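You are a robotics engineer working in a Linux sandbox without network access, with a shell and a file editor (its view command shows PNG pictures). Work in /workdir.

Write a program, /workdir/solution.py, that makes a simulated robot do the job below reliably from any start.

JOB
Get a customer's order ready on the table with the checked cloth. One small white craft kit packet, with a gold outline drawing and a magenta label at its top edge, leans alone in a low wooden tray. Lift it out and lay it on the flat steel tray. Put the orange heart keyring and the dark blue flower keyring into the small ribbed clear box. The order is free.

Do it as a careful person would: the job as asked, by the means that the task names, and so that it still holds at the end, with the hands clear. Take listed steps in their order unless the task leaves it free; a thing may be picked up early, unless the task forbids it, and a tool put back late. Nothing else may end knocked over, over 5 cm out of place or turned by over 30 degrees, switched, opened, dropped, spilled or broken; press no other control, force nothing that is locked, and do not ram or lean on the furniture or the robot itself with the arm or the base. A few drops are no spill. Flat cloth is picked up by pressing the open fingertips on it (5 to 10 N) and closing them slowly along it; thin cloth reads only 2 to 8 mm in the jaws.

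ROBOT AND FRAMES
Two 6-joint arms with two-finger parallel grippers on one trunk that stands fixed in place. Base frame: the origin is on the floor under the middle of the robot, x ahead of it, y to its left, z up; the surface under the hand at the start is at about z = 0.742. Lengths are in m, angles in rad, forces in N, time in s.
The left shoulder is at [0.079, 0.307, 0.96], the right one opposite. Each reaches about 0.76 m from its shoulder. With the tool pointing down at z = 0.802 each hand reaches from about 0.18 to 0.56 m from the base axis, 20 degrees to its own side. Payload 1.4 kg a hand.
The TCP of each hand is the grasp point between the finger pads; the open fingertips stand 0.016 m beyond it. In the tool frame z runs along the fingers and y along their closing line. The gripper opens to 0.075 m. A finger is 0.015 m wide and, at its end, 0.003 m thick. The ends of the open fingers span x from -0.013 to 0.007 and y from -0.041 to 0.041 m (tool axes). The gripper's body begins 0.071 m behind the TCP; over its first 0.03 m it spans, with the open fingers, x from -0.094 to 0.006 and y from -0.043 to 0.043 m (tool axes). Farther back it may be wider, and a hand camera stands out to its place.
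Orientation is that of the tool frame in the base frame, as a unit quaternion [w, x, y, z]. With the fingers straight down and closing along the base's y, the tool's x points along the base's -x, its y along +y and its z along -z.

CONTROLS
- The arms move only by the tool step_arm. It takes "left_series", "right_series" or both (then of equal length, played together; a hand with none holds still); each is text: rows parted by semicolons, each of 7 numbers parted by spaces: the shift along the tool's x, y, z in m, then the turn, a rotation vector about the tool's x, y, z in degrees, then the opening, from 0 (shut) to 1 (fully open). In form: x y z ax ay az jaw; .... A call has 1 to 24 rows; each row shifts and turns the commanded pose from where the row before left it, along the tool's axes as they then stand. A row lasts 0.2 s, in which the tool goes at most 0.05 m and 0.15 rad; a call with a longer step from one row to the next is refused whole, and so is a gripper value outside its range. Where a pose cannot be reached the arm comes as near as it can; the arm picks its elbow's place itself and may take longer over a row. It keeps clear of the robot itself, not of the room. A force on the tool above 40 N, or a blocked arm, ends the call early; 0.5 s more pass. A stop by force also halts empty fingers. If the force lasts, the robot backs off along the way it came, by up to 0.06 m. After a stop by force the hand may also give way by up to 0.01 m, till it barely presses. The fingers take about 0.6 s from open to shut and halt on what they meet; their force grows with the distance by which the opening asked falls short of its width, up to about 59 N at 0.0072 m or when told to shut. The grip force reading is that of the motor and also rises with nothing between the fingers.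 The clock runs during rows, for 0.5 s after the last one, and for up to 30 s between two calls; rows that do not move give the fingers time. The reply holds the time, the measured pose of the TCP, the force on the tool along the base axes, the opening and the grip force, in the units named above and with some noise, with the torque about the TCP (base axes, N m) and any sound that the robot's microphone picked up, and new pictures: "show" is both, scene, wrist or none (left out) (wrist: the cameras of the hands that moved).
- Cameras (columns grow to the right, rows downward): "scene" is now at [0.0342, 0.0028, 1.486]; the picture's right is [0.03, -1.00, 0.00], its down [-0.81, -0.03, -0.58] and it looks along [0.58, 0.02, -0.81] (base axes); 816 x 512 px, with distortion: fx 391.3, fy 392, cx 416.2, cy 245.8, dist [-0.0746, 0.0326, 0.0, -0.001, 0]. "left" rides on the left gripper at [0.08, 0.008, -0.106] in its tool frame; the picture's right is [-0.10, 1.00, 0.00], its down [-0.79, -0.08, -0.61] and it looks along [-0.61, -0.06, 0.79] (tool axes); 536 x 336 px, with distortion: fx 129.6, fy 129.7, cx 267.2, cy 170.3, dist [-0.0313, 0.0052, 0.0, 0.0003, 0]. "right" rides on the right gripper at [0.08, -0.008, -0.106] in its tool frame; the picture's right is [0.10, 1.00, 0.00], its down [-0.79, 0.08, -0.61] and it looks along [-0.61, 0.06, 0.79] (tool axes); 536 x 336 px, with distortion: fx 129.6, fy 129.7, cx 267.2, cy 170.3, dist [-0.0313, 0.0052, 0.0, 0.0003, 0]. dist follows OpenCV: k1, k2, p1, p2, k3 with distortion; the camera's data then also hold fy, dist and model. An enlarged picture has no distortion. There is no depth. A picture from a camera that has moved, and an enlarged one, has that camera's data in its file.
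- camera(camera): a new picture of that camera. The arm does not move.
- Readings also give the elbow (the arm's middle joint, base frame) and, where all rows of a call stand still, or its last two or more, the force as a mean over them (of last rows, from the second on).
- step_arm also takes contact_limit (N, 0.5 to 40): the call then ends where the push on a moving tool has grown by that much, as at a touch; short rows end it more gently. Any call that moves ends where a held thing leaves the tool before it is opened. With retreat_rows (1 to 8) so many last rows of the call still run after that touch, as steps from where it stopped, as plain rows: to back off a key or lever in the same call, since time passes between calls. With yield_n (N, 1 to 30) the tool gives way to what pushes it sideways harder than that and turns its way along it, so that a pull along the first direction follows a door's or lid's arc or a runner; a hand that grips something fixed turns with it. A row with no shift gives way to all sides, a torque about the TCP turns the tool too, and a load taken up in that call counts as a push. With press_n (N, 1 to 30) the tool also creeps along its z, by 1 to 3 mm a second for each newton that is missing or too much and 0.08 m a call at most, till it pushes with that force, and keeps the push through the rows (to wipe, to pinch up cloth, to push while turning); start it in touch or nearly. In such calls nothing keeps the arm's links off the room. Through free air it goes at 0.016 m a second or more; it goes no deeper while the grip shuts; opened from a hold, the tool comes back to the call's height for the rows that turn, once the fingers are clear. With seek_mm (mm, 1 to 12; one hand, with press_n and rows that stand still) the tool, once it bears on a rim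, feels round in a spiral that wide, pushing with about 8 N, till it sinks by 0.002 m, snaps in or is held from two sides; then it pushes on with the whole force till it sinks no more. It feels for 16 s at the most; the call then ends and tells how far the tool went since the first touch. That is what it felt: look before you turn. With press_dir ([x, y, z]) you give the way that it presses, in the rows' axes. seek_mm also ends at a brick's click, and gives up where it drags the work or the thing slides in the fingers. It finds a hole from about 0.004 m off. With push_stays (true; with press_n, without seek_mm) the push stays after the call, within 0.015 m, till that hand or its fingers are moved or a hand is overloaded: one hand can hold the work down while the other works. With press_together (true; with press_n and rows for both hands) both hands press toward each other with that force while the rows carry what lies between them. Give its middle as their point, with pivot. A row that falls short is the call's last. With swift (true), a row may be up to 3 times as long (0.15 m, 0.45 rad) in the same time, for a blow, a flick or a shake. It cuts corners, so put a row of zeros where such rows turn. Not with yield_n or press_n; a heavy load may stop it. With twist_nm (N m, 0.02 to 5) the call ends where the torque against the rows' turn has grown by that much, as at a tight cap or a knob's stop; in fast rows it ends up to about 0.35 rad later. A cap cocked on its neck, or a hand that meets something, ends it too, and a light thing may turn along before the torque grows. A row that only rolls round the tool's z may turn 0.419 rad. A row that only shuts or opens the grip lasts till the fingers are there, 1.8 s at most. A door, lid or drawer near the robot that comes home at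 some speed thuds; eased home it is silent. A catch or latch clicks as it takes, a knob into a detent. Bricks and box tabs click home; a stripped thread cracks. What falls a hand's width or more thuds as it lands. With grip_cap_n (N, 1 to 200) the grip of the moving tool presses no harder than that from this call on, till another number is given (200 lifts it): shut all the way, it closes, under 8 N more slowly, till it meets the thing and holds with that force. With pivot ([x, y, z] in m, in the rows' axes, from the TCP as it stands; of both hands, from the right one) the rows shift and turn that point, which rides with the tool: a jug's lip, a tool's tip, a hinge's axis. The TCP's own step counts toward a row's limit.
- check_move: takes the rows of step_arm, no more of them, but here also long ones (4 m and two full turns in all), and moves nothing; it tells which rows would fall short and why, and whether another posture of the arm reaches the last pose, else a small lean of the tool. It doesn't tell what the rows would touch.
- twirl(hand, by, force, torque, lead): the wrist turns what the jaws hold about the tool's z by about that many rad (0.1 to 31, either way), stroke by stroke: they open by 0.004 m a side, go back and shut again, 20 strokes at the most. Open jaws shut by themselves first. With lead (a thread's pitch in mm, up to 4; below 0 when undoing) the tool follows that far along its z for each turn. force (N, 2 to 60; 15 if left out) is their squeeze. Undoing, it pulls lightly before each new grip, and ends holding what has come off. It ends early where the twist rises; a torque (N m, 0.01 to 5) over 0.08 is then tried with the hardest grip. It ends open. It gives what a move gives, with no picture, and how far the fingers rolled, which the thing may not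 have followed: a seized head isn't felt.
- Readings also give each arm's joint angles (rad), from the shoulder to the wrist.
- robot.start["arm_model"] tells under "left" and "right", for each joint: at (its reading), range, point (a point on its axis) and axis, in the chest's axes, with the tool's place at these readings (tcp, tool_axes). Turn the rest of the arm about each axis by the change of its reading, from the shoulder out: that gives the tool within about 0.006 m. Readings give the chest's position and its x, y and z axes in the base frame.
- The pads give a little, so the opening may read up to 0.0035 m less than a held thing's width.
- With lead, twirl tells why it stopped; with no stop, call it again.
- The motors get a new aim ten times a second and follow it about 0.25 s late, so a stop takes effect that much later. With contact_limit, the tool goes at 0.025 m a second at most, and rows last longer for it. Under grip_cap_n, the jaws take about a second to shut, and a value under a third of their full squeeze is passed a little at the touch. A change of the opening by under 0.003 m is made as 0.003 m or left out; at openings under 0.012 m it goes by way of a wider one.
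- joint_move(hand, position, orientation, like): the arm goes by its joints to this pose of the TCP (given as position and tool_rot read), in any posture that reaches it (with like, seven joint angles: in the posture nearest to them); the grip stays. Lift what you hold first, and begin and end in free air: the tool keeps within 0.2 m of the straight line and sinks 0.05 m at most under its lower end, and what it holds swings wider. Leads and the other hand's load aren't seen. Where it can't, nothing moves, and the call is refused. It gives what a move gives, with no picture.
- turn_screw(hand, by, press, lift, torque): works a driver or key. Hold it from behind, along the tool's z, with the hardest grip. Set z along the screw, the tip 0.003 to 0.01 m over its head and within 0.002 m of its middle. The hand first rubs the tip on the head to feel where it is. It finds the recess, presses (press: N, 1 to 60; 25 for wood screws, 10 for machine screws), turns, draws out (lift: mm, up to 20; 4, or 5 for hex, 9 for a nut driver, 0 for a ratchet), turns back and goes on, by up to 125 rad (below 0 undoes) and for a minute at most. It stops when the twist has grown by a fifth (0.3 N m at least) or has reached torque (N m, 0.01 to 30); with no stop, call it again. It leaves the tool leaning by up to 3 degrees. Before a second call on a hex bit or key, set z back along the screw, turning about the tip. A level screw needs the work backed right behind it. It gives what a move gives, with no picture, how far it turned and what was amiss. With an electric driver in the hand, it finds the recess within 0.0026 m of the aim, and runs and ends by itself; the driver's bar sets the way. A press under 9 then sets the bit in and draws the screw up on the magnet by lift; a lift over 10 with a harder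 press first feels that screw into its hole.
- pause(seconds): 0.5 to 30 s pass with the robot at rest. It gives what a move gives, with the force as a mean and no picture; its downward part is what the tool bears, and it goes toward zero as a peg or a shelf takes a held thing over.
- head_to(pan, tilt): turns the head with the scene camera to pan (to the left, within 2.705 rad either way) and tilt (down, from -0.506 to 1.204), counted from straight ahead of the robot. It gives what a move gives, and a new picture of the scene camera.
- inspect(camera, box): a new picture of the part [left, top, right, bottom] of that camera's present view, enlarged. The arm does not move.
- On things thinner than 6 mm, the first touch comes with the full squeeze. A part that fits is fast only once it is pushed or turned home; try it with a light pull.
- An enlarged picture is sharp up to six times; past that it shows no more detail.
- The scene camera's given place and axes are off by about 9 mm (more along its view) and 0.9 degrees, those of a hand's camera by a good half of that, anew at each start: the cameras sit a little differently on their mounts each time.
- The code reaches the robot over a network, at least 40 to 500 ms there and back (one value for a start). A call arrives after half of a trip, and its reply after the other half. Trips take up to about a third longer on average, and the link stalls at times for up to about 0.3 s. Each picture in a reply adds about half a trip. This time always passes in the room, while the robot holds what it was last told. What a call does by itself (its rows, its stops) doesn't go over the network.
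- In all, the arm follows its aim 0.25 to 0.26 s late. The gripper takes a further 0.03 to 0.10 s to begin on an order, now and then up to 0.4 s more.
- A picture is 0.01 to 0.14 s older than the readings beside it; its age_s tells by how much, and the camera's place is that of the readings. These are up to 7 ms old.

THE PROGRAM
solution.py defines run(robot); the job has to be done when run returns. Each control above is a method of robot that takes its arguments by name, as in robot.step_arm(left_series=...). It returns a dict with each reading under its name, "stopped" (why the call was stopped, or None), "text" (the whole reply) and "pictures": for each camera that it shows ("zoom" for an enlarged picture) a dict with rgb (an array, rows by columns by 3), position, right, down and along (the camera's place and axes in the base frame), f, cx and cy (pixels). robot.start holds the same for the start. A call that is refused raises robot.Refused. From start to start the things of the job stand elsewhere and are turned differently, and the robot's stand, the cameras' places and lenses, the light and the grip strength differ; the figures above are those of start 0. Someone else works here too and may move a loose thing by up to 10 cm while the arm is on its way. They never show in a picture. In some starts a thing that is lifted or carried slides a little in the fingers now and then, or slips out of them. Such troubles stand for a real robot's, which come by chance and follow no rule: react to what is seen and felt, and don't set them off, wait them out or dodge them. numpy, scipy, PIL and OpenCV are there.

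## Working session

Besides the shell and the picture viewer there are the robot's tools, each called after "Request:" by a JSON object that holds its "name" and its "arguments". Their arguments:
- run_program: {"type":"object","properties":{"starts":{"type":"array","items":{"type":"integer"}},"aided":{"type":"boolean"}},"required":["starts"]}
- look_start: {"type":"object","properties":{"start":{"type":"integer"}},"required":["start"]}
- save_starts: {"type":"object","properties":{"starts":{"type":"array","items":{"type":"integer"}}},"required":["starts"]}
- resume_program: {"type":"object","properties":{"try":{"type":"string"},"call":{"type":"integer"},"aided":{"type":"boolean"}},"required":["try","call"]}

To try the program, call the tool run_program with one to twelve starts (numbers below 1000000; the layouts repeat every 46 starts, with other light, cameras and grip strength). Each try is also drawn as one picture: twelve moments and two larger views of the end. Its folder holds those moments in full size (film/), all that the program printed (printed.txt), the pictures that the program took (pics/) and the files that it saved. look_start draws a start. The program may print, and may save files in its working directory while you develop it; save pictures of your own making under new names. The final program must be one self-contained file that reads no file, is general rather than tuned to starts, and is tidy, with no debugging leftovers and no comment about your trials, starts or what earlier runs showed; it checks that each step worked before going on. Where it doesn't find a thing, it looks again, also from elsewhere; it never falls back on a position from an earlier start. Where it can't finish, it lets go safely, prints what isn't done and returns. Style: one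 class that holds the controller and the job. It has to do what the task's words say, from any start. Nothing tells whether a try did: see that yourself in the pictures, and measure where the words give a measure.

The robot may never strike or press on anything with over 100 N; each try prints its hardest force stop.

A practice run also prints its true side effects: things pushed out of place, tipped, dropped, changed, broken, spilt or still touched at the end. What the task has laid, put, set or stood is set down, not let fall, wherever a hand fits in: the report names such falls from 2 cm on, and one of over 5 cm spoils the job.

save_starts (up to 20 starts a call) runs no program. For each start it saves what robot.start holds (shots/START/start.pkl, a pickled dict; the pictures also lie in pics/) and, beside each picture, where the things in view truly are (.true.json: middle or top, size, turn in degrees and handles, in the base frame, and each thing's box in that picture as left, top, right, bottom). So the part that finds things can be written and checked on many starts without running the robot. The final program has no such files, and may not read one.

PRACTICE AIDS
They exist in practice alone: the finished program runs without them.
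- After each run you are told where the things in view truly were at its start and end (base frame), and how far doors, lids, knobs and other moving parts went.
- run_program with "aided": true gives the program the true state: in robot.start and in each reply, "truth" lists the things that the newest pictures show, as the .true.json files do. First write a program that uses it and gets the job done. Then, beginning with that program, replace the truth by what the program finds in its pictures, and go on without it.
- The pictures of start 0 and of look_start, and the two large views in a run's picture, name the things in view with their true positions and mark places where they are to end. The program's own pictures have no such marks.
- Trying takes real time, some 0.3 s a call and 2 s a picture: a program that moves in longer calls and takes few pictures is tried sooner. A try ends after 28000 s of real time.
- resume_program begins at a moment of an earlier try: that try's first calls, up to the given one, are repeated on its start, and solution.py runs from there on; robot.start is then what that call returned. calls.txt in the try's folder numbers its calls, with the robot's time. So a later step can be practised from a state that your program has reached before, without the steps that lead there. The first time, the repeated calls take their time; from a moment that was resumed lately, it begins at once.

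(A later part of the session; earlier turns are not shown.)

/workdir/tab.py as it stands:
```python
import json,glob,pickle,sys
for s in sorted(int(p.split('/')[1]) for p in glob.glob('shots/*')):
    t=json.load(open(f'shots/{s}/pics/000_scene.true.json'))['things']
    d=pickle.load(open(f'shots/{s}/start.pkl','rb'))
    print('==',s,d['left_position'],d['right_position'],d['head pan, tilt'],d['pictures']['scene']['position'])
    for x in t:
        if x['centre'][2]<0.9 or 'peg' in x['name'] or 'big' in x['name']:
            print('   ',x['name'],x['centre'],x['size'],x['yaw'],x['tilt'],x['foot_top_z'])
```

```bash
cd /workdir; ls; cat > mont.py <<'E'
import sys,cv2,numpy as np
def mont(files,cols,out,scale=1.0,labels=None):
    ims=[cv2.imread(f) if isinstance(f,str) else f for f in files]
    h=max(i.shape[0] for i in ims); w=max(i.shape[1] for i in ims)
    rows=(len(ims)+cols-1)//cols
    M=np.zeros((rows*h,cols*w,3),np.uint8)
    for k,i in enumerate(ims):
        i=i.copy()
        if labels: cv2.putText(i,str(labels[k]),(5,20),0,0.7,(0,255,255),2)
        M[k//cols*h:k//cols*h+i.shape[0],k%cols*w:k%cols*w+i.shape[1]]=i
    if scale!=1: M=cv2.resize(M,None,fx=scale,fy=scale,interpolation=cv2.INTER_AREA if scale<1 else cv2.INTER_CUBIC)
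    cv2.imwrite(out,M)
if __name__=='__main__':
    mont(sys.argv[4:],int(sys.argv[2]),sys.argv[1],float(sys.argv[3]),[f.split('/')[-1][:12] if 'shots' not in f else f.split('/')[1] for f in sys.argv[4:]])
E
python3 mont.py /tmp/m.png 3 0.75 $(for i in 1 2 3 7 10 13 15 20 22; do echo shots/$i/pics/000_scene.png; done); python3 tab.py | tail -75 | grep -v "big kit\|pegb\|bird\|wooden small"
```

```text
pics
shots
start0
tab.py
== 27 [0.2808, 0.4418, 0.9823] [0.2961, -0.1521, 0.9833] [0.248, 1.079] [0.0224 0.0173 1.4762]
    bun tray [0.45, 0.05, 0.751] [0.3, 0.2, 0.018] 180.0 0 [0.742, 0.76]
    heart keyring [0.369, -0.131, 0.745] [0.044, 0.065, 0.007] -119.0 1 [0.741, 0.749]
    ribbed clear box [0.383, -0.282, 0.767] [0.085, 0.085, 0.05] 113.0 0 [0.742, 0.792]
    flower keyring [0.474, -0.107, 0.745] [0.04, 0.063, 0.007] 155.0 1 [0.741, 0.749]
== 28 [0.282, 0.4404, 0.9821] [0.3025, -0.1388, 0.9837] [0.194, 1.082] [0.023  0.0135 1.4759]
    bun tray [0.5, 0.05, 0.751] [0.3, 0.2, 0.018] 180.0 0 [0.742, 0.76]
    heart keyring [0.351, -0.115, 0.745] [0.044, 0.065, 0.007] -176.0 1 [0.741, 0.749]
    ribbed clear box [0.457, -0.303, 0.767] [0.085, 0.085, 0.05] 20.0 0 [0.742, 0.792]
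    flower keyring [0.513, -0.146, 0.745] [0.04, 0.063, 0.007] -60.0 1 [0.741, 0.749]
== 29 [0.2771, 0.4436, 0.9828] [0.2922, -0.1616, 1.014] [0.106, 0.897] [0.0371 0.0089 1.4903]
    bun tray [0.5, 0.05, 0.751] [0.3, 0.2, 0.018] 180.0 0 [0.742, 0.76]
    heart keyring [0.411, -0.117, 0.745] [0.044, 0.065, 0.007] -167.0 1 [0.741, 0.749]
    ribbed clear box [0.481, -0.272, 0.767] [0.085, 0.085, 0.05] -1.0 0 [0.742, 0.792]
    flower keyring [0.545, -0.146, 0.745] [0.04, 0.063, 0.007] -130.0 1 [0.741, 0.749]
== 30 [0.2981, 0.4044, 0.9831] [0.2989, -0.2542, 0.9831] [0.211, 1.037] [0.0262 0.0155 1.4793]
    bun tray [0.5, 0.0, 0.751] [0.3, 0.2, 0.018] 180.0 0 [0.742, 0.76]
    heart keyring [0.366, -0.31, 0.745] [0.044, 0.065, 0.007] 156.0 1 [0.741, 0.749]
    ribbed clear box [0.481, -0.328, 0.767] [0.085, 0.085, 0.05] 144.0 0 [0.742, 0.792]
    flower keyring [0.508, -0.206, 0.745] [0.04, 0.063, 0.007] -169.0 1 [0.741, 0.749]
== 31 [0.2756, 0.4449, 1.0154] [0.2878, -0.1672, 0.9833] [0.101, 0.826] [0.0417 0.0089 1.4964]
    bun tray [0.55, 0.05, 0.751] [0.3, 0.2, 0.018] 180.0 0 [0.742, 0.76]
    heart keyring [0.491, -0.127, 0.745] [0.044, 0.065, 0.007] 68.0 1 [0.741, 0.749]
    ribbed clear box [0.516, -0.28, 0.767] [0.085, 0.085, 0.05] -147.0 0 [0.742, 0.792]
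    flower keyring [0.575, -0.112, 0.745] [0.04, 0.063, 0.007] -176.0 1 [0.741, 0.749]
== 32 [0.2899, 0.4214, 0.9828] [0.2917, -0.1623, 1.0237] [0.194, 0.918] [0.0347 0.0159 1.4884]
    bun tray [0.5, 0.0, 0.751] [0.3, 0.2, 0.018] 180.0 0 [0.742, 0.76]
    heart keyring [0.435, -0.17, 0.745] [0.044, 0.065, 0.007] 107.0 1 [0.741, 0.749]
    ribbed clear box [0.492, -0.306, 0.767] [0.085, 0.085, 0.05] 59.0 0 [0.742, 0.792]
    flower keyring [0.52, -0.189, 0.745] [0.04, 0.063, 0.007] -97.0 1 [0.741, 0.749]
== 33 [0.2832, 0.4303, 0.9807] [0.2912, -0.1639, 0.9834] [0.237, 0.983] [0.0297 0.0183 1.4834]
    bun tray [0.5, 0.05, 0.751] [0.3, 0.2, 0.018] 180.0 0 [0.742, 0.76]
    heart keyring [0.466, -0.148, 0.745] [0.044, 0.065, 0.007] 124.0 1 [0.741, 0.749]
    ribbed clear box [0.412, -0.262, 0.767] [0.085, 0.085, 0.05] -72.0 0 [0.742, 0.792]
    flower keyring [0.543, -0.236, 0.745] [0.04, 0.063, 0.007] -1.0 1 [0.741, 0.749]
== 34 [0.2622, 0.4661, 1.0035] [0.3012, -0.142, 0.9834] [0.41, 0.853] [0.0332 0.0345 1.4939]
    bun tray [0.5, 0.1, 0.751] [0.3, 0.2, 0.018] 180.0 0 [0.742, 0.76]
    heart keyring [0.403, -0.105, 0.745] [0.044, 0.065, 0.007] -73.0 1 [0.741, 0.749]
    ribbed clear box [0.525, -0.2, 0.767] [0.085, 0.085, 0.05] -119.0 0 [0.742, 0.792]
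    flower keyring [0.521, -0.06, 0.745] [0.04, 0.063, 0.007] -124.0 1 [0.741, 0.749]
== 35 [0.282, 0.4334, 0.9868] [0.3369, -0.2033, 0.9834] [0.265, 0.963] [0.0304 0.0208 1.4849]
    bun tray [0.5, 0.05, 0.751] [0.3, 0.2, 0.018] 180.0 0 [0.742, 0.76]
    heart keyring [0.366, -0.126, 0.745] [0.044, 0.065, 0.007] 136.0 1 [0.741, 0.749]
    ribbed clear box [0.416, -0.26, 0.767] [0.085, 0.085, 0.05] 174.0 0 [0.742, 0.792]
    flower keyring [0.543, -0.206, 0.745] [0.04, 0.063, 0.007] -88.0 1 [0.741, 0.749]
```

View /tmp/m.png

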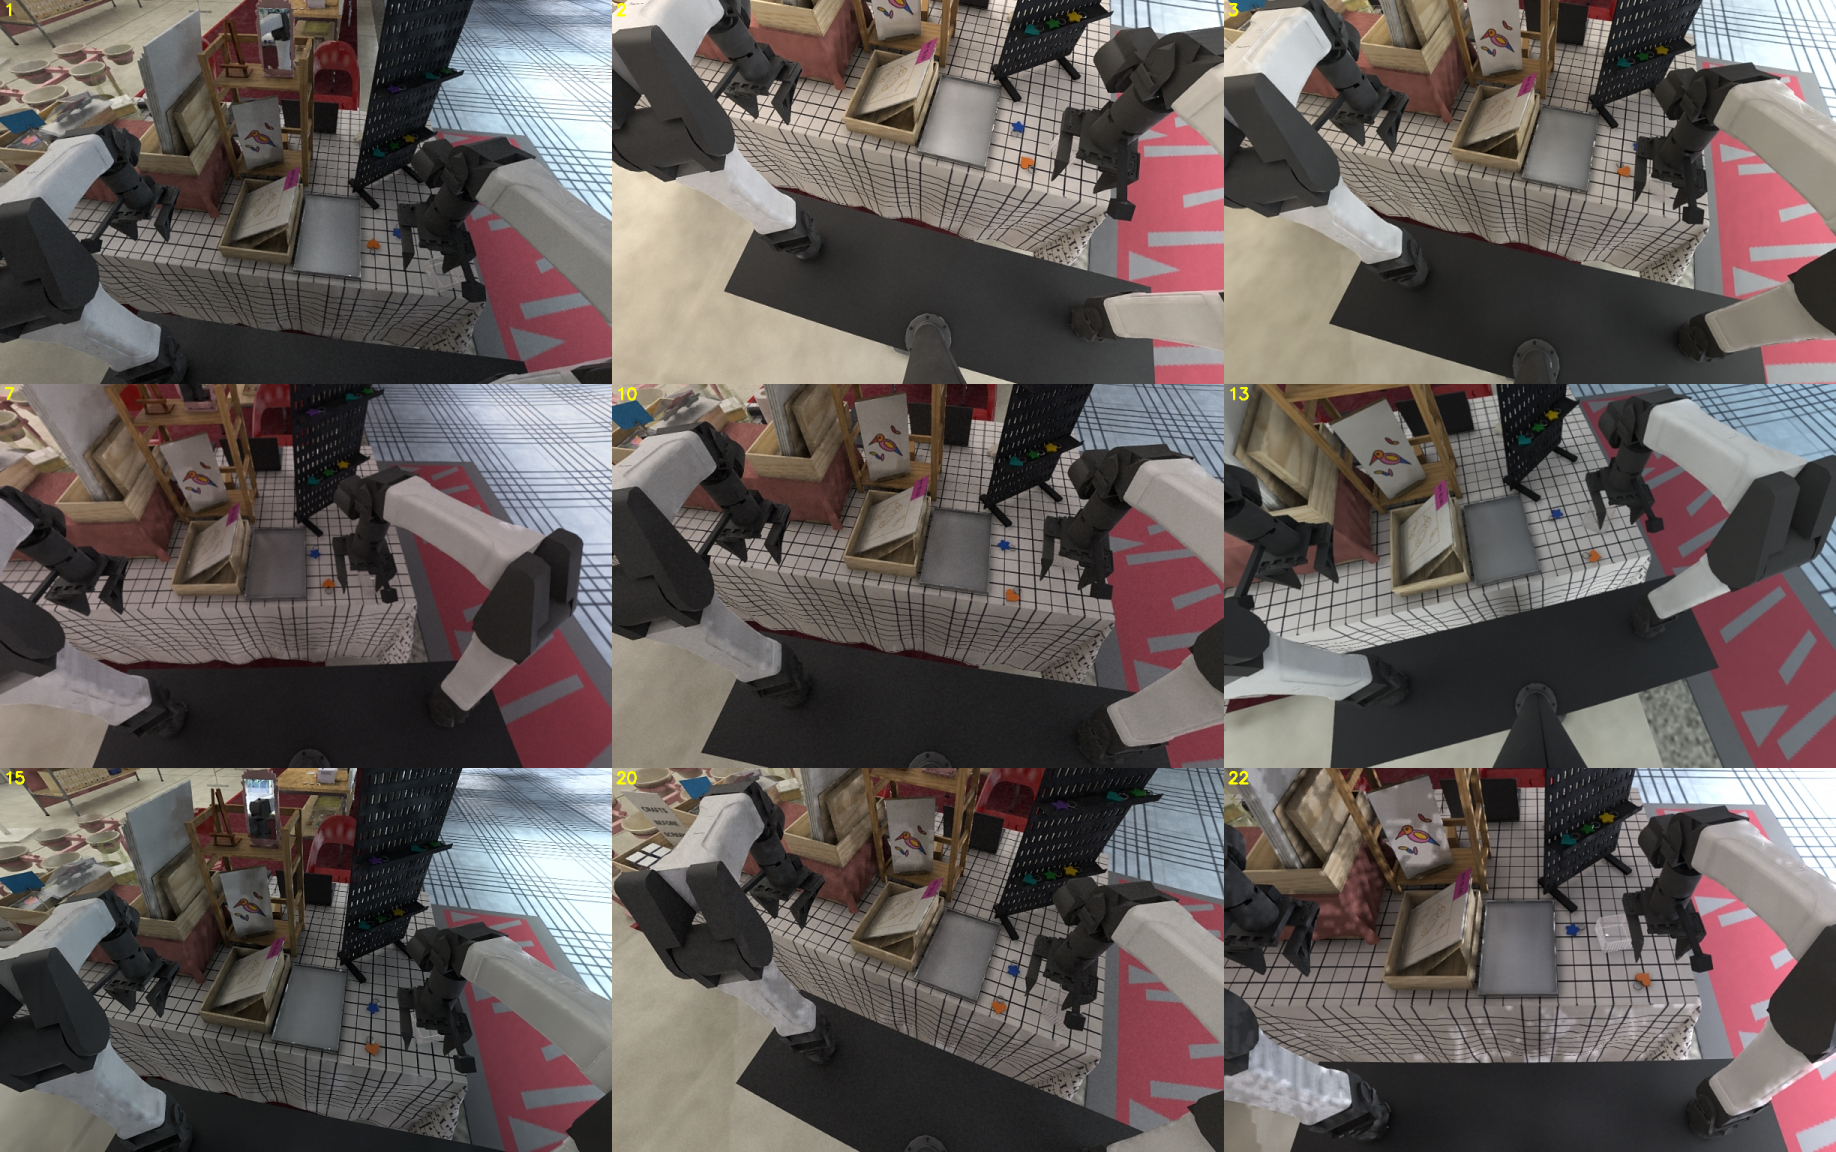

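```bash
cd /workdir; cat > solution.py <<'E'
import numpy as np, pickle
def run(robot):
    r=robot.head_to(pan=0.1,tilt=0.95)
    print(r['text'])
    for box in ([270,150,450,350],[320,160,410,250],[480,230,660,370],[0,0,816,512]):
        r=robot.inspect(camera='scene',box=box)
        p=r['pictures']['zoom']; print({k:(v if k!='rgb' else v.shape) for k,v in p.items()})
    r=robot.step_arm(right_series='0 0.04 0 0 0 0 1;0 0.04 0 0 0 0 1',show='both'); print(r['text'])
    for i in range(3):
        r=robot.step_arm(right_series='0 0 0 0 0 0 1'); print(r['text'])
    r=robot.step_arm(right_series='-0.04 0 0 0 0 0 1;-0.04 0 0.04 0 0 0 1'.replace('0.04 0 0.04','0.03 0 0.03')+';0 -0.04 0.02 0 0 0 1;0 -0.04 0.02 0 0 0 1;0 0 0.04 0 0 0 1;0 0 0.04 0 0 0 1',show='wrist'); print(r['text'])
    r=robot.inspect(camera='right',box=[167,80,367,280])
    p=r['pictures']['zoom']; print({k:(v if k!='rgb' else v.shape) for k,v in p.items()})
    r=robot.step_arm(right_series='0 0 0 0 0 0 0',show='wrist'); print(r['text'])
    r=robot.inspect(camera='right',box=[167,80,367,280])
    r=robot.check_move(right_series='0 0 0 0 60 0 0;0.3 0 0 0 0 0 0'); print(r)
    r=robot.step_arm(left_series='0 -0.04 0 0 0 0 1;0 -0.04 0 0 0 0 1;0 -0.04 0 0 0 0 1;0 -0.04 0 0 0 0 1;0 -0.04 0 0 0 0 1;0 0 0.04 0 -8 0 1;0 0 0.04 0 -8 0 1;0 0 0.02 0 -8 0 1',show='both'); print(r['text'])
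    r=robot.inspect(camera='left',box=[167,80,367,280])
E
```

```text
(no output)
```

Request:
{"name": "run_program", "arguments": {"starts": [0], "aided": true}}

```text
start 0: the program ran to its end; ended at 12 s after 16 calls; force stops 0; side effects: none; picture: runs/003_start0/film.png
truly, at the start (base frame, m): bird small batik kit middle [0.529, 0.217, 0.827], turned 180.0 degrees; bun tray middle [0.5, 0.0, 0.751], turned 180.0 degrees; heart keyring middle [0.361, -0.199, 0.745], turned -116.0 degrees; ribbed clear box middle [0.405, -0.338, 0.767], turned -125.0 degrees; flower keyring middle [0.538, -0.186, 0.745], turned -65.0 degrees; wooden small kit tray middle [0.51, 0.22, 0.82], turned 180.0 degrees; heart keyring middle [0.688, -0.136, 0.949], turned -141.0 degrees; wooden big kit tray middle [0.685, 0.515, 1.03], turned 180.0 degrees; star keyring middle [0.689, -0.138, 1.169], turned -141.0 degrees; fish large batik kit middle [0.685, 0.477, 1.106], turned 180.0 degrees; butterfly large batik kit middle [0.685, 0.486, 1.104], turned 180.0 degrees; flower large batik kit middle [0.685, 0.469, 1.111], turned 180.0 degrees; turtle large batik kit middle [0.685, 0.46, 1.119], turned 180.0 degrees; star keyring middle [0.735, -0.194, 0.949], turned -141.0 degrees; pegboard stand middle [0.756, -0.205, 1.06], turned 129.0 degrees
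truly, at the end (base frame, m): bird small batik kit middle [0.529, 0.217, 0.827], turned 180.0 degrees; bun tray middle [0.5, 0.0, 0.751], turned 180.0 degrees; heart keyring middle [0.361, -0.199, 0.745], turned -116.0 degrees; ribbed clear box middle [0.405, -0.338, 0.767], turned -125.0 degrees; flower keyring middle [0.538, -0.186, 0.745], turned -65.0 degrees; wooden small kit tray middle [0.51, 0.22, 0.82], turned 180.0 degrees; heart keyring middle [0.688, -0.136, 0.949], turned -141.0 degrees; star keyring middle [0.689, -0.138, 1.169], turned -141.0 degrees; pegboard stand middle [0.756, -0.205, 1.06], turned 129.0 degrees
 [0.742, 0.792]}, {'name': 'flower keyring', 'centre': [0.538, -0.186, 0.745], 'size': [0.04, 0.063, 0.007], 'yaw': -65.0, 'tilt': 1, 'foot_top_z': [0.741, 0.749]}, {'name': 'heart keyring', 'centre': [0.688, -0.136, 0.949], 'size': [0.044, 0.065, 0.007], 'yaw': -141.0, 'tilt': 1, 'foot_top_z': [0.945, 0.953]}, {'name': 'wooden small kit tray', 'centre': [0.51, 0.22, 0.82], 'size': [0.28, 0.215, 0.156], 'yaw': 180.0, 'tilt': 0, 'foot_top_z': [0.742, 0.898]}, {'name': 'star keyring', 'centre': [0.689, -0.138, 1.169], 'size': [0.042, 0.06, 0.007], 'yaw': -141.0, 'tilt': 1, 'foot_top_z': [1.165, 1.173]}, {'name': 'wooden big kit tray', 'centre': [0.685, 0.515, 1.03], 'size': [0.3, 0.2, 0.203], 'yaw': 180.0, 'tilt': 0, 'foot_top_z': [0.929, 1.132]}, {'name': 'star keyring', 'centre': [0.735, -0.194, 0.949], 'size': [0.042, 0.06, 0.007], 'yaw': -141.0, 'tilt': 1, 'foot_top_z': [0.945, 0.953]}, {'name': 'fish large batik kit', 'centre': [0.685, 0.477, 1.106], 'size': [0.27, 0.35, 0.007], 'yaw': 180.0, 'tilt': 77, 'foot_top_z': [0.935, 1.278]}, {'name': 'butterfly large batik kit', 'centre': [0.685, 0.486, 1.104], 'size': [0.27, 0.345, 0.008], 'yaw':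 180.0, 'tilt': 77, 'foot_top_z': [0.935, 1.273]}, {'name': 'flower large batik kit', 'centre': [0.685, 0.469, 1.111], 'size': [0.27, 0.36, 0.007], 'yaw': 180.0, 'tilt': 77, 'foot_top_z': [0.935, 1.287]}, {'name': 'turtle large batik kit', 'centre': [0.685, 0.46, 1.119], 'size': [0.27, 0.375, 0.007], 'yaw': 180.0, 'tilt': 77, 'foot_top_z': [0.935, 1.302]}, {'name': 'pegboard stand', 'centre': [0.756, -0.205, 1.06], 'size': [0.314, 0.16, 0.637], 'yaw': 129.0, 'tilt': 0, 'foot_top_z': [0.742, 1.379]}], 'pictures': {}}
time_s: 11.1
left_position: [0.3018, 0.2159, 0.8796]
left_tool_rot: [0.203, 0.0, 0.979, 0.005]
left_ft_force: [4.8, -0.7, 1.3]
left_ft_torque: [-0.04, 0.06, -0.07]
left_opening: 0.075
left_finger_force: 0.0
left_joint angles: [0.377, -0.173, 0.0, 2.398, 0.538, 1.726, 0.347]
left_elbow: [0.0361, 0.3091, 1.22]
right_position: [0.3356, -0.1513, 1.0182]
right_tool_rot: [-0.003, 0.002, 1.0, 0.002]
right_ft_force: [-3.7, -1.2, -2.4]
right_ft_torque: [-0.01, 0.0, 0.0]
right_opening: 0.0
right_finger_force: 45.0
right_joint angles: [0.433, 0.332, 0.0, 1.286, 1.529, 1.564, 0.436]
right_elbow: [0.1558, -0.2558, 1.2099]
left joints allow a turn about the tool's z of: [2.618, -1.745]
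chest position: [-0.0001, -0.0001, 0.96]
chest axes: [[1.0, 0.0, 0.0], [0.0, 1.0, 0.0], [0.0, 0.0, 1.0]]
head pan, tilt: [0.099, 0.948]
```

```bash
cd /workdir; ls runs/003_start0 runs/003_start0/*/; cat runs/003_start0/calls.txt; cut -c1-700 runs/003_start0/printed.txt | grep -v "^left_\|chest\|head pan" | head -120
```

```text
runs/003_start0:
calls.txt
film
film.png
pics
printed.txt
solution.py

runs/003_start0/film/:
00_0s.png
01_0s.png
02_1s.png
03_1s.png
04_3s.png
05_3s.png
06_8s.png
07_8s.png
08_11s.png
09_11s.png
10_12s.png
11_12s.png

runs/003_start0/pics/:
000_left.json
000_left.png
000_right.json
000_right.png
000_scene.json
000_scene.png
001_scene.json
001_scene.png
002_zoom.json
002_zoom.png
003_zoom.json
003_zoom.png
004_zoom.json
004_zoom.png
005_zoom.json
005_zoom.png
006_right.json
006_right.png
006_scene.json
006_scene.png
010_right.json
010_right.png
011_zoom.json
011_zoom.png
012_right.json
012_right.png
014_zoom.json
014_zoom.png
016_left.json
016_left.png
016_scene.json
016_scene.png
017_zoom.json
017_zoom.png
1 1.1 s head_to
2 1.3 s inspect
3 1.6 s inspect
4 1.8 s inspect
5 2.0 s inspect
6 3.1 s step_arm
7 4.1 s step_arm
8 5.0 s step_arm
9 5.8 s step_arm
10 6.7 s step_arm
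11 6.9 s inspect
12 8.4 s step_arm
13 8.6 s inspect
14 8.8 s check_move
15 11.1 s step_arm
16 11.4 s inspect
time_s: 1.1
right_position: [0.3188, -0.2291, 1.0203]
right_tool_rot: [-0.007, 0.002, 1.0, 0.0]
right_ft_force: [0.0, 0.0, -0.1]
right_ft_torque: [0.02, 0.01, 0.0]
right_opening: 0.075
right_finger_force: 0.0
right_joint angles: [0.229, 0.171, 0.0, 1.482, 1.501, 1.567, 0.23]
right_elbow: [0.123, -0.2851, 1.2201]
{'position': array([0.0339, 0.0079, 1.486 ]), 'right': array([ 0.0985, -0.9951,  0.    ]), 'down': array([-0.8083, -0.08  , -0.5833]), 'along': array([ 0.5804,  0.0575, -0.8123]), 'f': 986.5, 'cx': 551.7, 'cy': 244.1, 'age_s': 0.014, 'rgb': (510, 816, 3)}
{'position': array([0.0339, 0.0079, 1.486 ]), 'right': array([ 0.0985, -0.9951,  0.    ]), 'down': array([-0.8083, -0.08  , -0.5833]), 'along': array([ 0.5804,  0.0575, -0.8123]), 'f': 2207.1, 'cx': 698.6, 'cy': 486.2, 'age_s': 0.044, 'rgb': (510, 816, 3)}
{'position': array([0.0339, 0.0079, 1.486 ]), 'right': array([ 0.0985, -0.9951,  0.    ]), 'down': array([-0.8083, -0.08  , -0.5833]), 'along': array([ 0.5804,  0.0575, -0.8123]), 'f': 1384.1, 'cx': -150.7, 'cy': 57.4, 'age_s': 0.031, 'rgb': (510, 816, 3)}
{'position': array([0.0339, 0.0079, 1.486 ]), 'right': array([ 0.0985, -0.9951,  0.    ]), 'down': array([-0.8083, -0.08  , -0.5833]), 'along': array([ 0.5804,  0.0575, -0.8123]), 'f': 374.7, 'cx': 414.6, 'cy': 245.0, 'age_s': 0.041, 'rgb': (510, 816, 3)}
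time_s: 3.1
right_position: [0.3157, -0.1529, 1.0193]
right_tool_rot: [-0.004, 0.0, 1.0, 0.001]
right_ft_force: [-5.3, -3.1, -4.3]
right_ft_torque: [0.03, -0.05, 0.08]
right_opening: 0.075
right_finger_force: 0.1
right_joint angles: [0.454, 0.258, 0.0, 1.379, 1.513, 1.566, 0.454]
right_elbow: [0.138, -0.262, 1.215]
right joints allow a turn about the tool's z of: [1.571, -2.618]
time_s: 4.1
right_position: [0.3157, -0.1527, 1.0194]
right_tool_rot: [-0.004, 0.0, 1.0, 0.001]
right_ft_force: [-4.0, -2.3, -3.2]
right_mean force: [-3.75, -2.22, -2.68]
right_ft_torque: [0.03, -0.03, 0.03]
right_opening: 0.075
right_finger_force: 0.1
right_joint angles: [0.454, 0.258, 0.0, 1.379, 1.513, 1.564, 0.454]
right_elbow: [0.138, -0.262, 1.215]
right joints allow a turn about the tool's z of: [1.571, -2.618]
time_s: 5.0
right_position: [0.3157, -0.1527, 1.0194]
right_tool_rot: [-0.004, 0.0, 1.0, 0.001]
right_ft_force: [-3.4, -2.1, -1.9]
right_mean force: [-3.71, -2.4, -2.58]
right_ft_torque: [0.02, -0.04, 0.03]
right_opening: 0.075
right_finger_force: 0.0
right_joint angles: [0.454, 0.258, 0.0, 1.377, 1.513, 1.564, 0.454]
right_elbow: [0.138, -0.262, 1.215]
right joints allow a turn about the tool's z of: [1.571, -2.618]
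time_s: 5.8
right_position: [0.3157, -0.1527, 1.0194]
right_tool_rot: [-0.004, 0.0, 1.0, 0.001]
right_ft_force: [-3.6, -2.9, -2.8]
right_mean force: [-3.37, -1.85, -2.42]
right_ft_torque: [0.04, -0.02, 0.02]
right_opening: 0.075
right_finger_force: 0.2
right_joint angles: [0.454, 0.258, 0.0, 1.377, 1.513, 1.564, 0.454]
right_elbow: [0.138, -0.262, 1.215]
right joints allow a turn about the tool's z of: [1.571, -2.618]
time_s: 6.7
right_position: [0.3354, -0.1513, 1.0181]
right_tool_rot: [-0.004, 0.001, 1.0, 0.002]
right_ft_force: [-4.3, -2.5, -2.3]
right_ft_torque: [0.02, -0.03, -0.02]
right_opening: 0.075
right_finger_force: 0.0
right_joint angles: [0.433, 0.332, 0.0, 1.286, 1.529, 1.564, 0.435]
right_elbow: [0.1558, -0.2558, 1.2099]
right hand out of reach, approached as far as the arm can: row 1 (row 1: joint 4 at its end (1 is at the shoulder); short by 0.022 m and 0.0 rad)
right joints allow a turn about the tool's z of: [1.571, -2.618]
{'position': array([ 0.2563, -0.1587,  1.1243]), 'right': array([-0.094 ,  0.9956,  0.0033]), 'down': array([0.792 , 0.0729, 0.6061]), 'along': array([ 0.6032,  0.0596, -0.7954]), 'f': 208.3, 'cx': 268.5, 'cy': 149.3, 'age_s': 0.022, 'rgb': (332, 536, 3)}
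time_s: 8.4
right_position: [0.3355, -0.1513, 1.0182]
right_tool_rot: [-0.003, 0.002, 1.0, 0.002]
right_ft_force: [-3.1, -0.7, -1.9]
right_mean force: [-4.2, -0.76, -2.49]
right_ft_torque: [0.01, -0.03, -0.03]
right_opening: 0.0
right_finger_force: 45.4
right_joint angles: [0.433, 0.332, 0.0, 1.286, 1.529, 1.564, 0.436]
right_elbow: [0.1558, -0.2558, 1.2099]
right joints allow a turn about the tool's z of: [1.571, -2.618]
{'stopped': None, 'text': 'right hand would fall short: row 1, 2 (row 1: joint 4 at its end (1 is at the shoulder); short by 0.001 m and 1.03 rad; no clear posture reaches the last pose from here)', 'right hand would fall short': 'row 1, 2 (row 1: joint 4 at its end (1 is at the shoulder); short by 0.001 m and 1.03 rad; no clear posture reaches the last pose from here)', 'truth': [{'name': 'bird small batik kit', 'centre': [0.529, 0.217, 0.827], 'size': [0.218, 0.255, 0.007], 'yaw': 180.0, 'tilt': 37, 'foot_top_z': [0.748, 0.907]}, {'name': 'bun tray', 'centre': [0.5, 0.0, 0.751], 'size': [0.3, 0.2, 0.018], 'yaw': 180.0, 'tilt': 0, 'foot_top_z': [0.742, 0.76]}, {'name': 'heart keyring', 'cen
time_s: 11.1
right_position: [0.3356, -0.1513, 1.0182]
right_tool_rot: [-0.003, 0.002, 1.0, 0.002]
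right_ft_force: [-3.7, -1.2, -2.4]
right_ft_torque: [-0.01, 0.0, 0.0]
right_opening: 0.0
right_finger_force: 45.0
right_joint angles: [0.433, 0.332, 0.0, 1.286, 1.529, 1.564, 0.436]
right_elbow: [0.1558, -0.2558, 1.2099]
left joints allow a turn about the tool's z of: [2.618, -1.745]
```

```bash
cd /workdir; R=runs/003_start0/pics; python3 mont.py /tmp/m.png 2 1 $R/002_zoom.png $R/003_zoom.png $R/004_zoom.png $R/016_scene.png;  python3 mont.py /tmp/m2.png 2 1.5 $R/010_right.png $R/012_right.png $R/016_left.png $R/017_zoom.png
```

```text
(no output)
```

View /tmp/m.png

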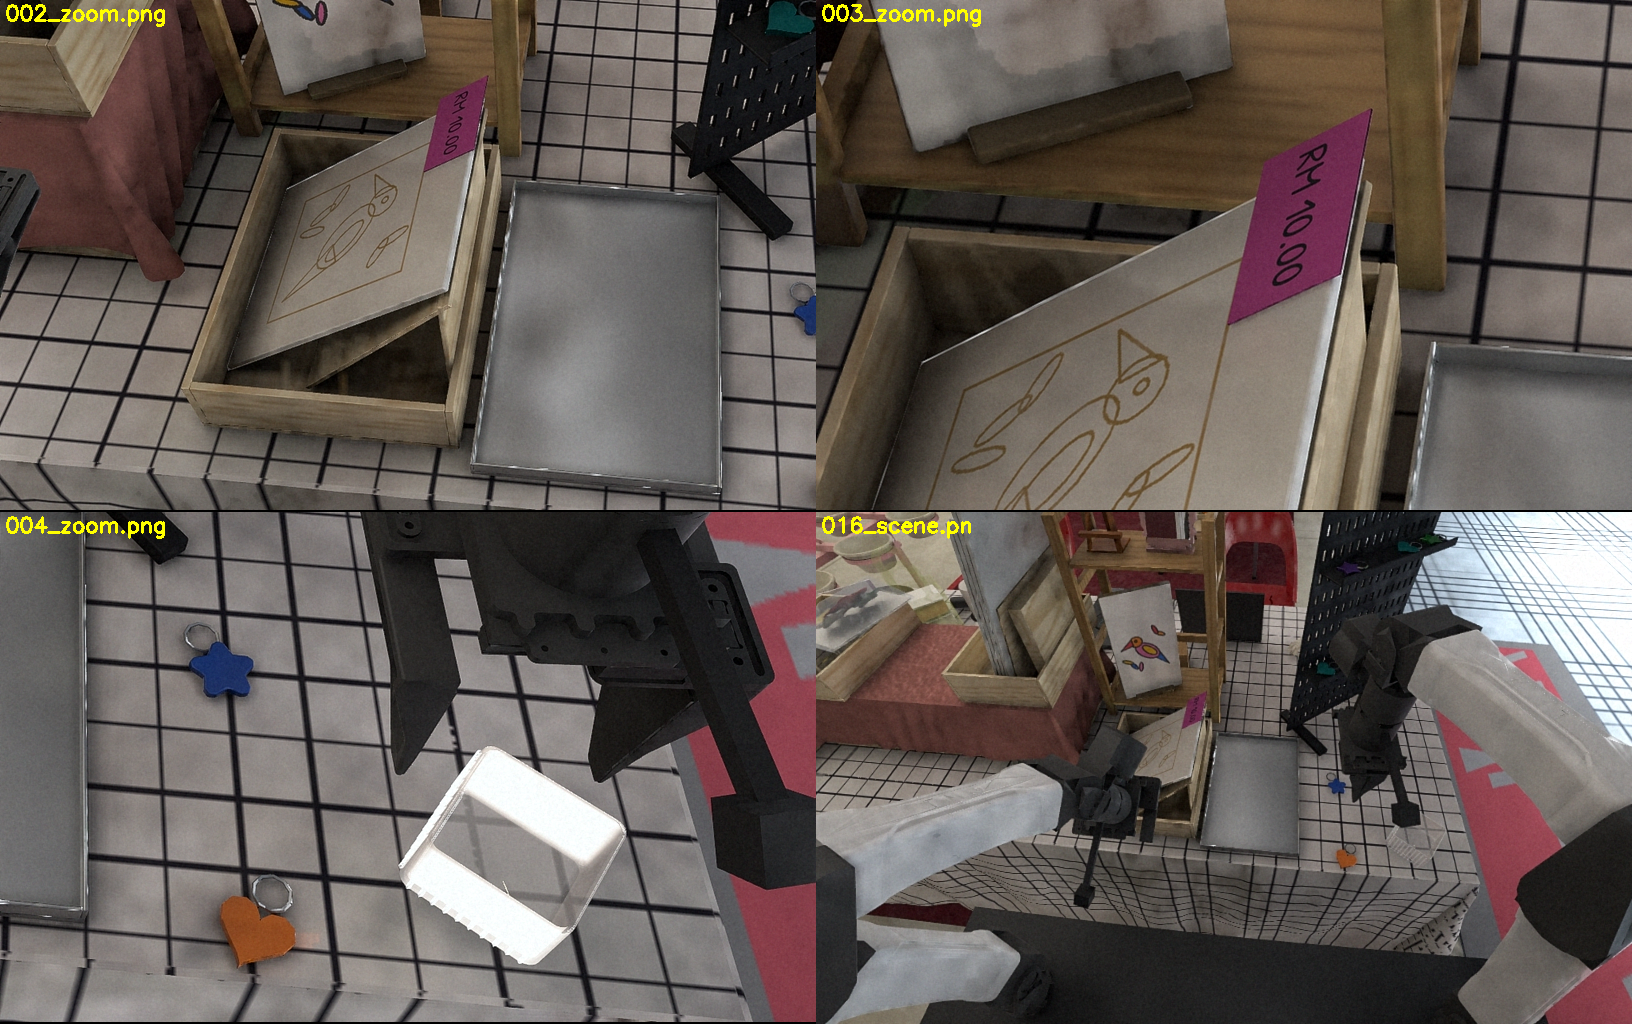

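View /tmp/m2.png

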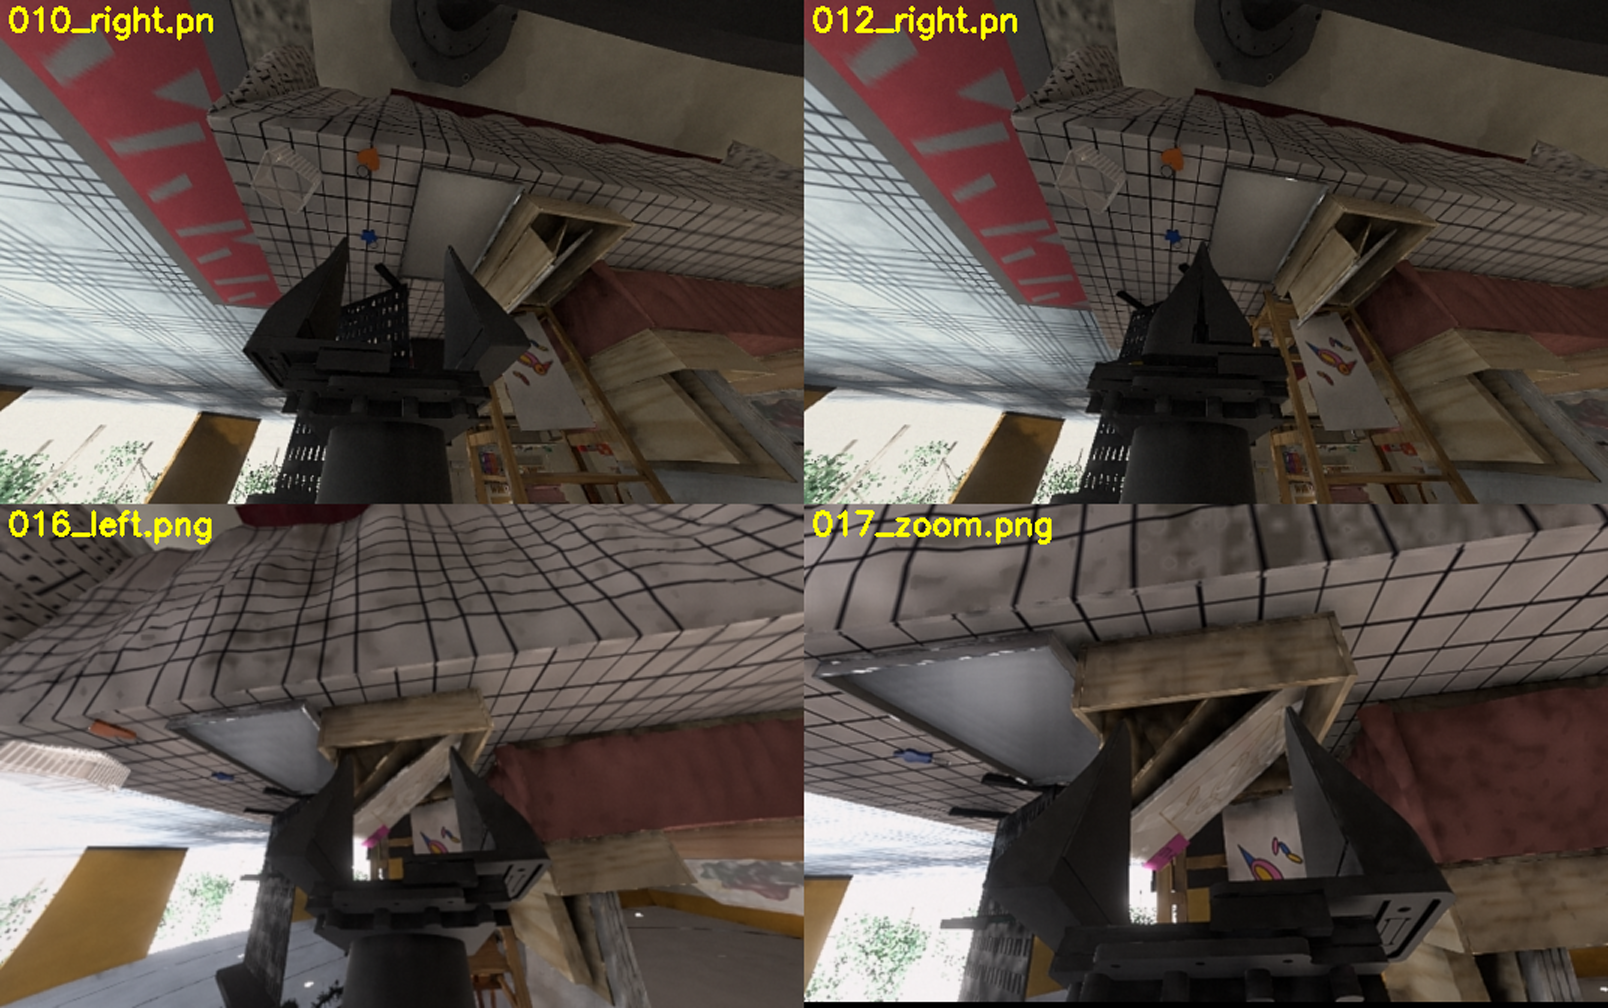

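```bash
cd /workdir; cat > kin.py <<'E'
import numpy as np, pickle
from scipy.spatial.transform import Rotation as Rot
D=pickle.load(open('/workdir/shots/0/start.pkl','rb'))
IDX=[0,1,3,4,5,6]
class Arm:
    def __init__(s,side,d=D):
        m=d['arm_model'][side]
        s.q0=np.array(m['at'])[IDX]; s.rng=np.array(m['range'])[IDX]
        c=np.array(d['chest position'])
        s.pt=np.array(m['point'])[IDX]+c; s.ax=np.array(m['axis'])[IDX]; s.ax/=np.linalg.norm(s.ax,axis=1)[:,None]
        s.p0=np.array(m['tcp'])+c; s.R0=Rot.from_matrix(np.array(m['tool_axes']).T).as_matrix()
    def fk(s,q,full=False):
        R=np.eye(3);t=np.zeros(3);P=[];A=[]
        for i in range(6):
            P.append(R@s.pt[i]+t);A.append(R@s.ax[i])
            r=Rot.from_rotvec(s.ax[i]*(q[i]-s.q0[i])).as_matrix()
            t=t+R@(s.pt[i]-r@s.pt[i]);R=R@r
        p=R@s.p0+t;Rt=R@s.R0
        return (p,Rt,np.array(P),np.array(A)) if full else (p,Rt)
    def ik(s,p,R,q=None,it=60):
        q=s.q0.copy() if q is None else np.array(q,float)
        for _ in range(it):
            pp,RR,P,A=s.fk(q,True)
            e=np.r_[p-pp,0.2*Rot.from_matrix(R@RR.T).as_rotvec()]
            if np.linalg.norm(e)<1e-5:break
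            J=np.r_[np.cross(A,pp-P).T,0.2*A.T]
            dq=J.T@np.linalg.solve(J@J.T+1e-5*np.eye(6),e)
            dq*=min(1,0.4/np.abs(dq).max())
            q=np.clip(q+dq,s.rng[:,0],s.rng[:,1])
        return q,np.linalg.norm(e)
    def ikm(s,p,R,n=8):
        best=None;rs=np.random.RandomState(0)
        for k in range(n):
            q,e=s.ik(p,R,None if k==0 else rs.uniform(s.rng[:,0],s.rng[:,1])*0.6+0.4*s.q0)
            if best is None or e<best[1]:best=(q,e)
            if e<1e-3:break
        return best
    def margin(s,q): return np.minimum(q-s.rng[:,0],s.rng[:,1]-q)
def frame(z,y):
    z=np.array(z,float);z/=np.linalg.norm(z);y=np.array(y,float);y-=z*(y@z);y/=np.linalg.norm(y)
    return np.c_[np.cross(y,z),y,z]
def ray(c,u,v):
    import cv2
    if 'dist' in c:
        K=np.array([[c['f'],0,c['cx']],[0,c['fy'],c['cy']],[0,0,1]])
        x,y=cv2.undistortPoints(np.array([[[u,v]]],float),K,np.array(c['dist'],float))[0,0]
    else: x,y=(u-c['cx'])/c['f'],(v-c['cy'])/c['f']
    return np.array(c['along'])+x*np.array(c['right'])+y*np.array(c['down'])
def hit(c,u,v,n,d):
    r=ray(c,u,v);o=np.array(c['position']);n=np.array(n,float)
    return o+r*(d-n@o)/(n@r)
if __name__=='__main__':
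    np.set_printoptions(precision=4,suppress=True)
    import json
    for s in ('left','right'):
        a=Arm(s); print(s,a.fk(np.array([0,0,np.pi/2,0,np.pi/2,0]),True))
    c=json.load(open('runs/003_start0/pics/002_zoom.json'))
    print('tray',[hit(c,u,v,[0,0,1],0.76) for u,v in [(512,181),(720,192),(722,487),(471,463)]])
    t=np.radians(37.3);n=np.array([0,np.sin(t),np.cos(t)]);d=n@[0.529,0.217,0.827]+0.002
    print('packet',[hit(c,u,v,n,d) for u,v in [(228,370),(444,291),(288,188),(488,76),(474,148),(424,172),(439,101)]])
E
python3 kin.py; python3 -c "
import cv2
i=cv2.imread('runs/003_start0/pics/002_zoom.png')[60:470,170:540]
cv2.imwrite('/tmp/m.png',cv2.resize(i,None,fx=3,fy=3,interpolation=cv2.INTER_CUBIC))"
```

```text
left (array([0.5652, 0.2999, 1.24  ]), array([[-0., -0.,  1.],
       [-0.,  1.,  0.],
       [-1., -0., -0.]]), array([[0.0599, 0.2999, 0.9191],
       [0.0799, 0.2998, 0.96  ],
       [0.0799, 0.2999, 1.224 ],
       [0.3249, 0.2998, 1.284 ],
       [0.3989, 0.2999, 1.3235],
       [0.4342, 0.2999, 1.2841]]), array([[ 0.,  0., -1.],
       [ 0.,  1.,  0.],
       [ 0.,  1., -0.],
       [ 0.,  1., -0.],
       [-0.,  0.,  1.],
       [-1., -0.,  0.]]))
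right (array([ 0.5652, -0.3002,  1.2401]), array([[ 0.0001,  0.    ,  1.    ],
       [-0.0001,  1.    , -0.    ],
       [-1.    , -0.0001,  0.0001]]), array([[ 0.0599, -0.3001,  0.9191],
       [ 0.0799, -0.3   ,  0.96  ],
       [ 0.0799, -0.3001,  1.224 ],
       [ 0.3249, -0.3001,  1.2841],
       [ 0.3988, -0.3001,  1.3235],
       [ 0.4342, -0.3001,  1.2841]]), array([[ 0.    ,  0.    ,  1.    ],
       [ 0.0001,  1.    ,  0.    ],
       [ 0.0001,  1.    ,  0.    ],
       [ 0.0001,  1.    ,  0.    ],
       [ 0.0001, -0.    , -1.    ],
       [ 1.    , -0.0001,  0.0001]]))
tray [array([0.6223, 0.1041, 0.76  ]), array([ 0.6284, -0.0925,  0.76  ]), array([ 0.3365, -0.0939,  0.76  ]), array([0.3369, 0.1013, 0.76  ])]
packet [array([0.4014, 0.3166, 0.7536]), array([0.4026, 0.1206, 0.903 ]), array([0.5976, 0.3161, 0.754 ]), array([0.6143, 0.1183, 0.9047]), array([0.5352, 0.1185, 0.9046]), array([0.5338, 0.1612, 0.872 ]), array([0.6139, 0.1623, 0.8712])]
```

View /tmp/m.png

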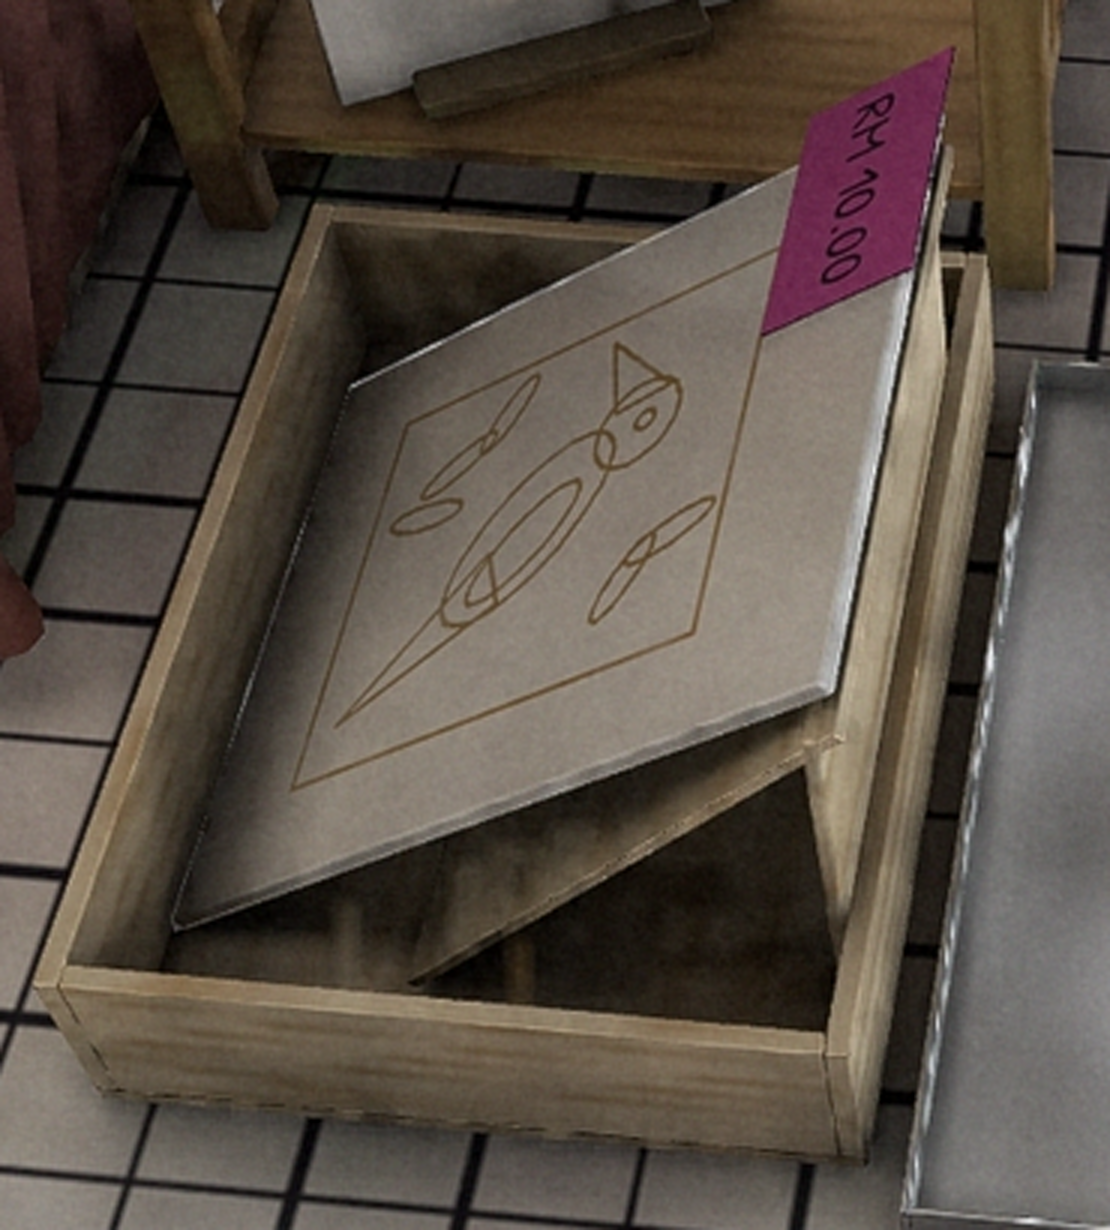

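```bash
cd /workdir; cat > g1.py <<'E'
from kin import *
import json,cv2
from scipy.optimize import least_squares
np.set_printoptions(precision=4,suppress=True)
c=json.load(open('runs/003_start0/pics/002_zoom.json'))
t=np.radians(37.3);n=np.array([0,np.sin(t),np.cos(t)]);up=np.array([0,-np.cos(t),np.sin(t)])
C=np.array([0.52,0.217,0.827])+0.0035*n
z=lambda u,v:(u/3+170-.33,v/3+60-.33)
P=[(0.65,0.1,0.76),(0.65,-0.1,0.76),(0.35,-0.1,0.76),(0.35,0.1,0.76),C+[-0.1,0,0]-0.1275*up,C+[-0.1,0,0]+0.1275*up,C+[0.1,0,0]-0.1275*up,(0.37,0.1125,0.742),(0.37,0.3275,0.742)]
U=[(512,181),(720,192),(722,487),(471,463),z(174,922),z(833,690),z(350,386),z(866,1163),z(97,1092)]
P=np.array(P,float);U=np.array(U,float)
def cam(x):
    R=Rot.from_rotvec(x[:3]).as_matrix();d=dict(c)
    for k in('right','down','along'):d[k]=R@np.array(c[k])
    d['position']=np.array(c['position'])+x[3:];return d
def proj(d,P):
    Q=(P-d['position'])@np.c_[d['right'],d['down'],d['along']]
    return Q[:,:2]/Q[:,2:]*d['f']+[d['cx'],d['cy']]
s=least_squares(lambda x:np.r_[(proj(cam(x),P)-U).ravel(),x[3:]/0.02],np.zeros(6));print(s.x,s.fun)
d=cam(s.x)
print('board top',hit(d,*z(840,738),[0,0,1],0.898),hit(d,*z(952,148),[0,0,1],0.898))
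print('board foot',hit(d,*z(410,980),[0,0,1],0.748))
for h in (0.8,0.805,0.81,0.815):print('rim',h,[hit(d,*z(*u),[0,0,1],h) for u in [(35,986),(847,1056),(987,255),(314,205)]])
print('packet',[hit(d,u,v,n,n@C) for u,v in [z(953,45),z(913,268),z(762,336),z(808,118)]])
print('frame',[((hit(d,u,v,n,n@C)-C)@np.c_[[1,0,0],up]) for u,v in [z(292,788),z(693,632),z(405,425),z(953,45),z(913,268),z(762,336),z(808,118)]])
E
python3 g1.py
```

```text
[-0.0091 -0.0105 -0.0041 -0.0011  0.0036  0.0141] [ 1.5554 -3.5439 -1.2263  1.729  -1.159   0.3498 -1.4214  0.8727 -0.9059
  0.4017  0.1904 -2.5337 -0.5356 -0.3037  0.9547  1.4904  2.5933  1.5343
 -0.0552  0.1812  0.7047]
board top [0.4101 0.1153 0.898 ] [0.607  0.1145 0.898 ]
board foot [0.4111 0.2499 0.748 ]
rim 0.8 [array([0.3734, 0.3311, 0.8   ]), array([0.3745, 0.1151, 0.8   ]), array([0.6554, 0.114 , 0.8   ]), array([0.6544, 0.3306, 0.8   ])]
rim 0.805 [array([0.371 , 0.3289, 0.805 ]), array([0.3721, 0.1144, 0.805 ]), array([0.651 , 0.1133, 0.805 ]), array([0.65  , 0.3283, 0.805 ])]
rim 0.81 [array([0.3685, 0.3266, 0.81  ]), array([0.3696, 0.1136, 0.81  ]), array([0.6465, 0.1126, 0.81  ]), array([0.6455, 0.326 , 0.81  ])]
rim 0.815 [array([0.3661, 0.3243, 0.815 ]), array([0.3672, 0.1129, 0.815 ]), array([0.6421, 0.1119, 0.815 ]), array([0.6411, 0.3238, 0.815 ])]
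packet [array([0.6387, 0.1181, 0.9068]), array([0.5533, 0.1174, 0.9073]), array([0.5536, 0.1614, 0.8738]), array([0.6386, 0.1625, 0.873 ])]
frame [array([-0.0663, -0.0879]), array([-0.0662,  0.0717]), array([ 0.0671, -0.0879]), array([0.1187, 0.127 ]), array([0.0333, 0.1279]), array([0.0336, 0.0726]), array([0.1186, 0.0712])]
```

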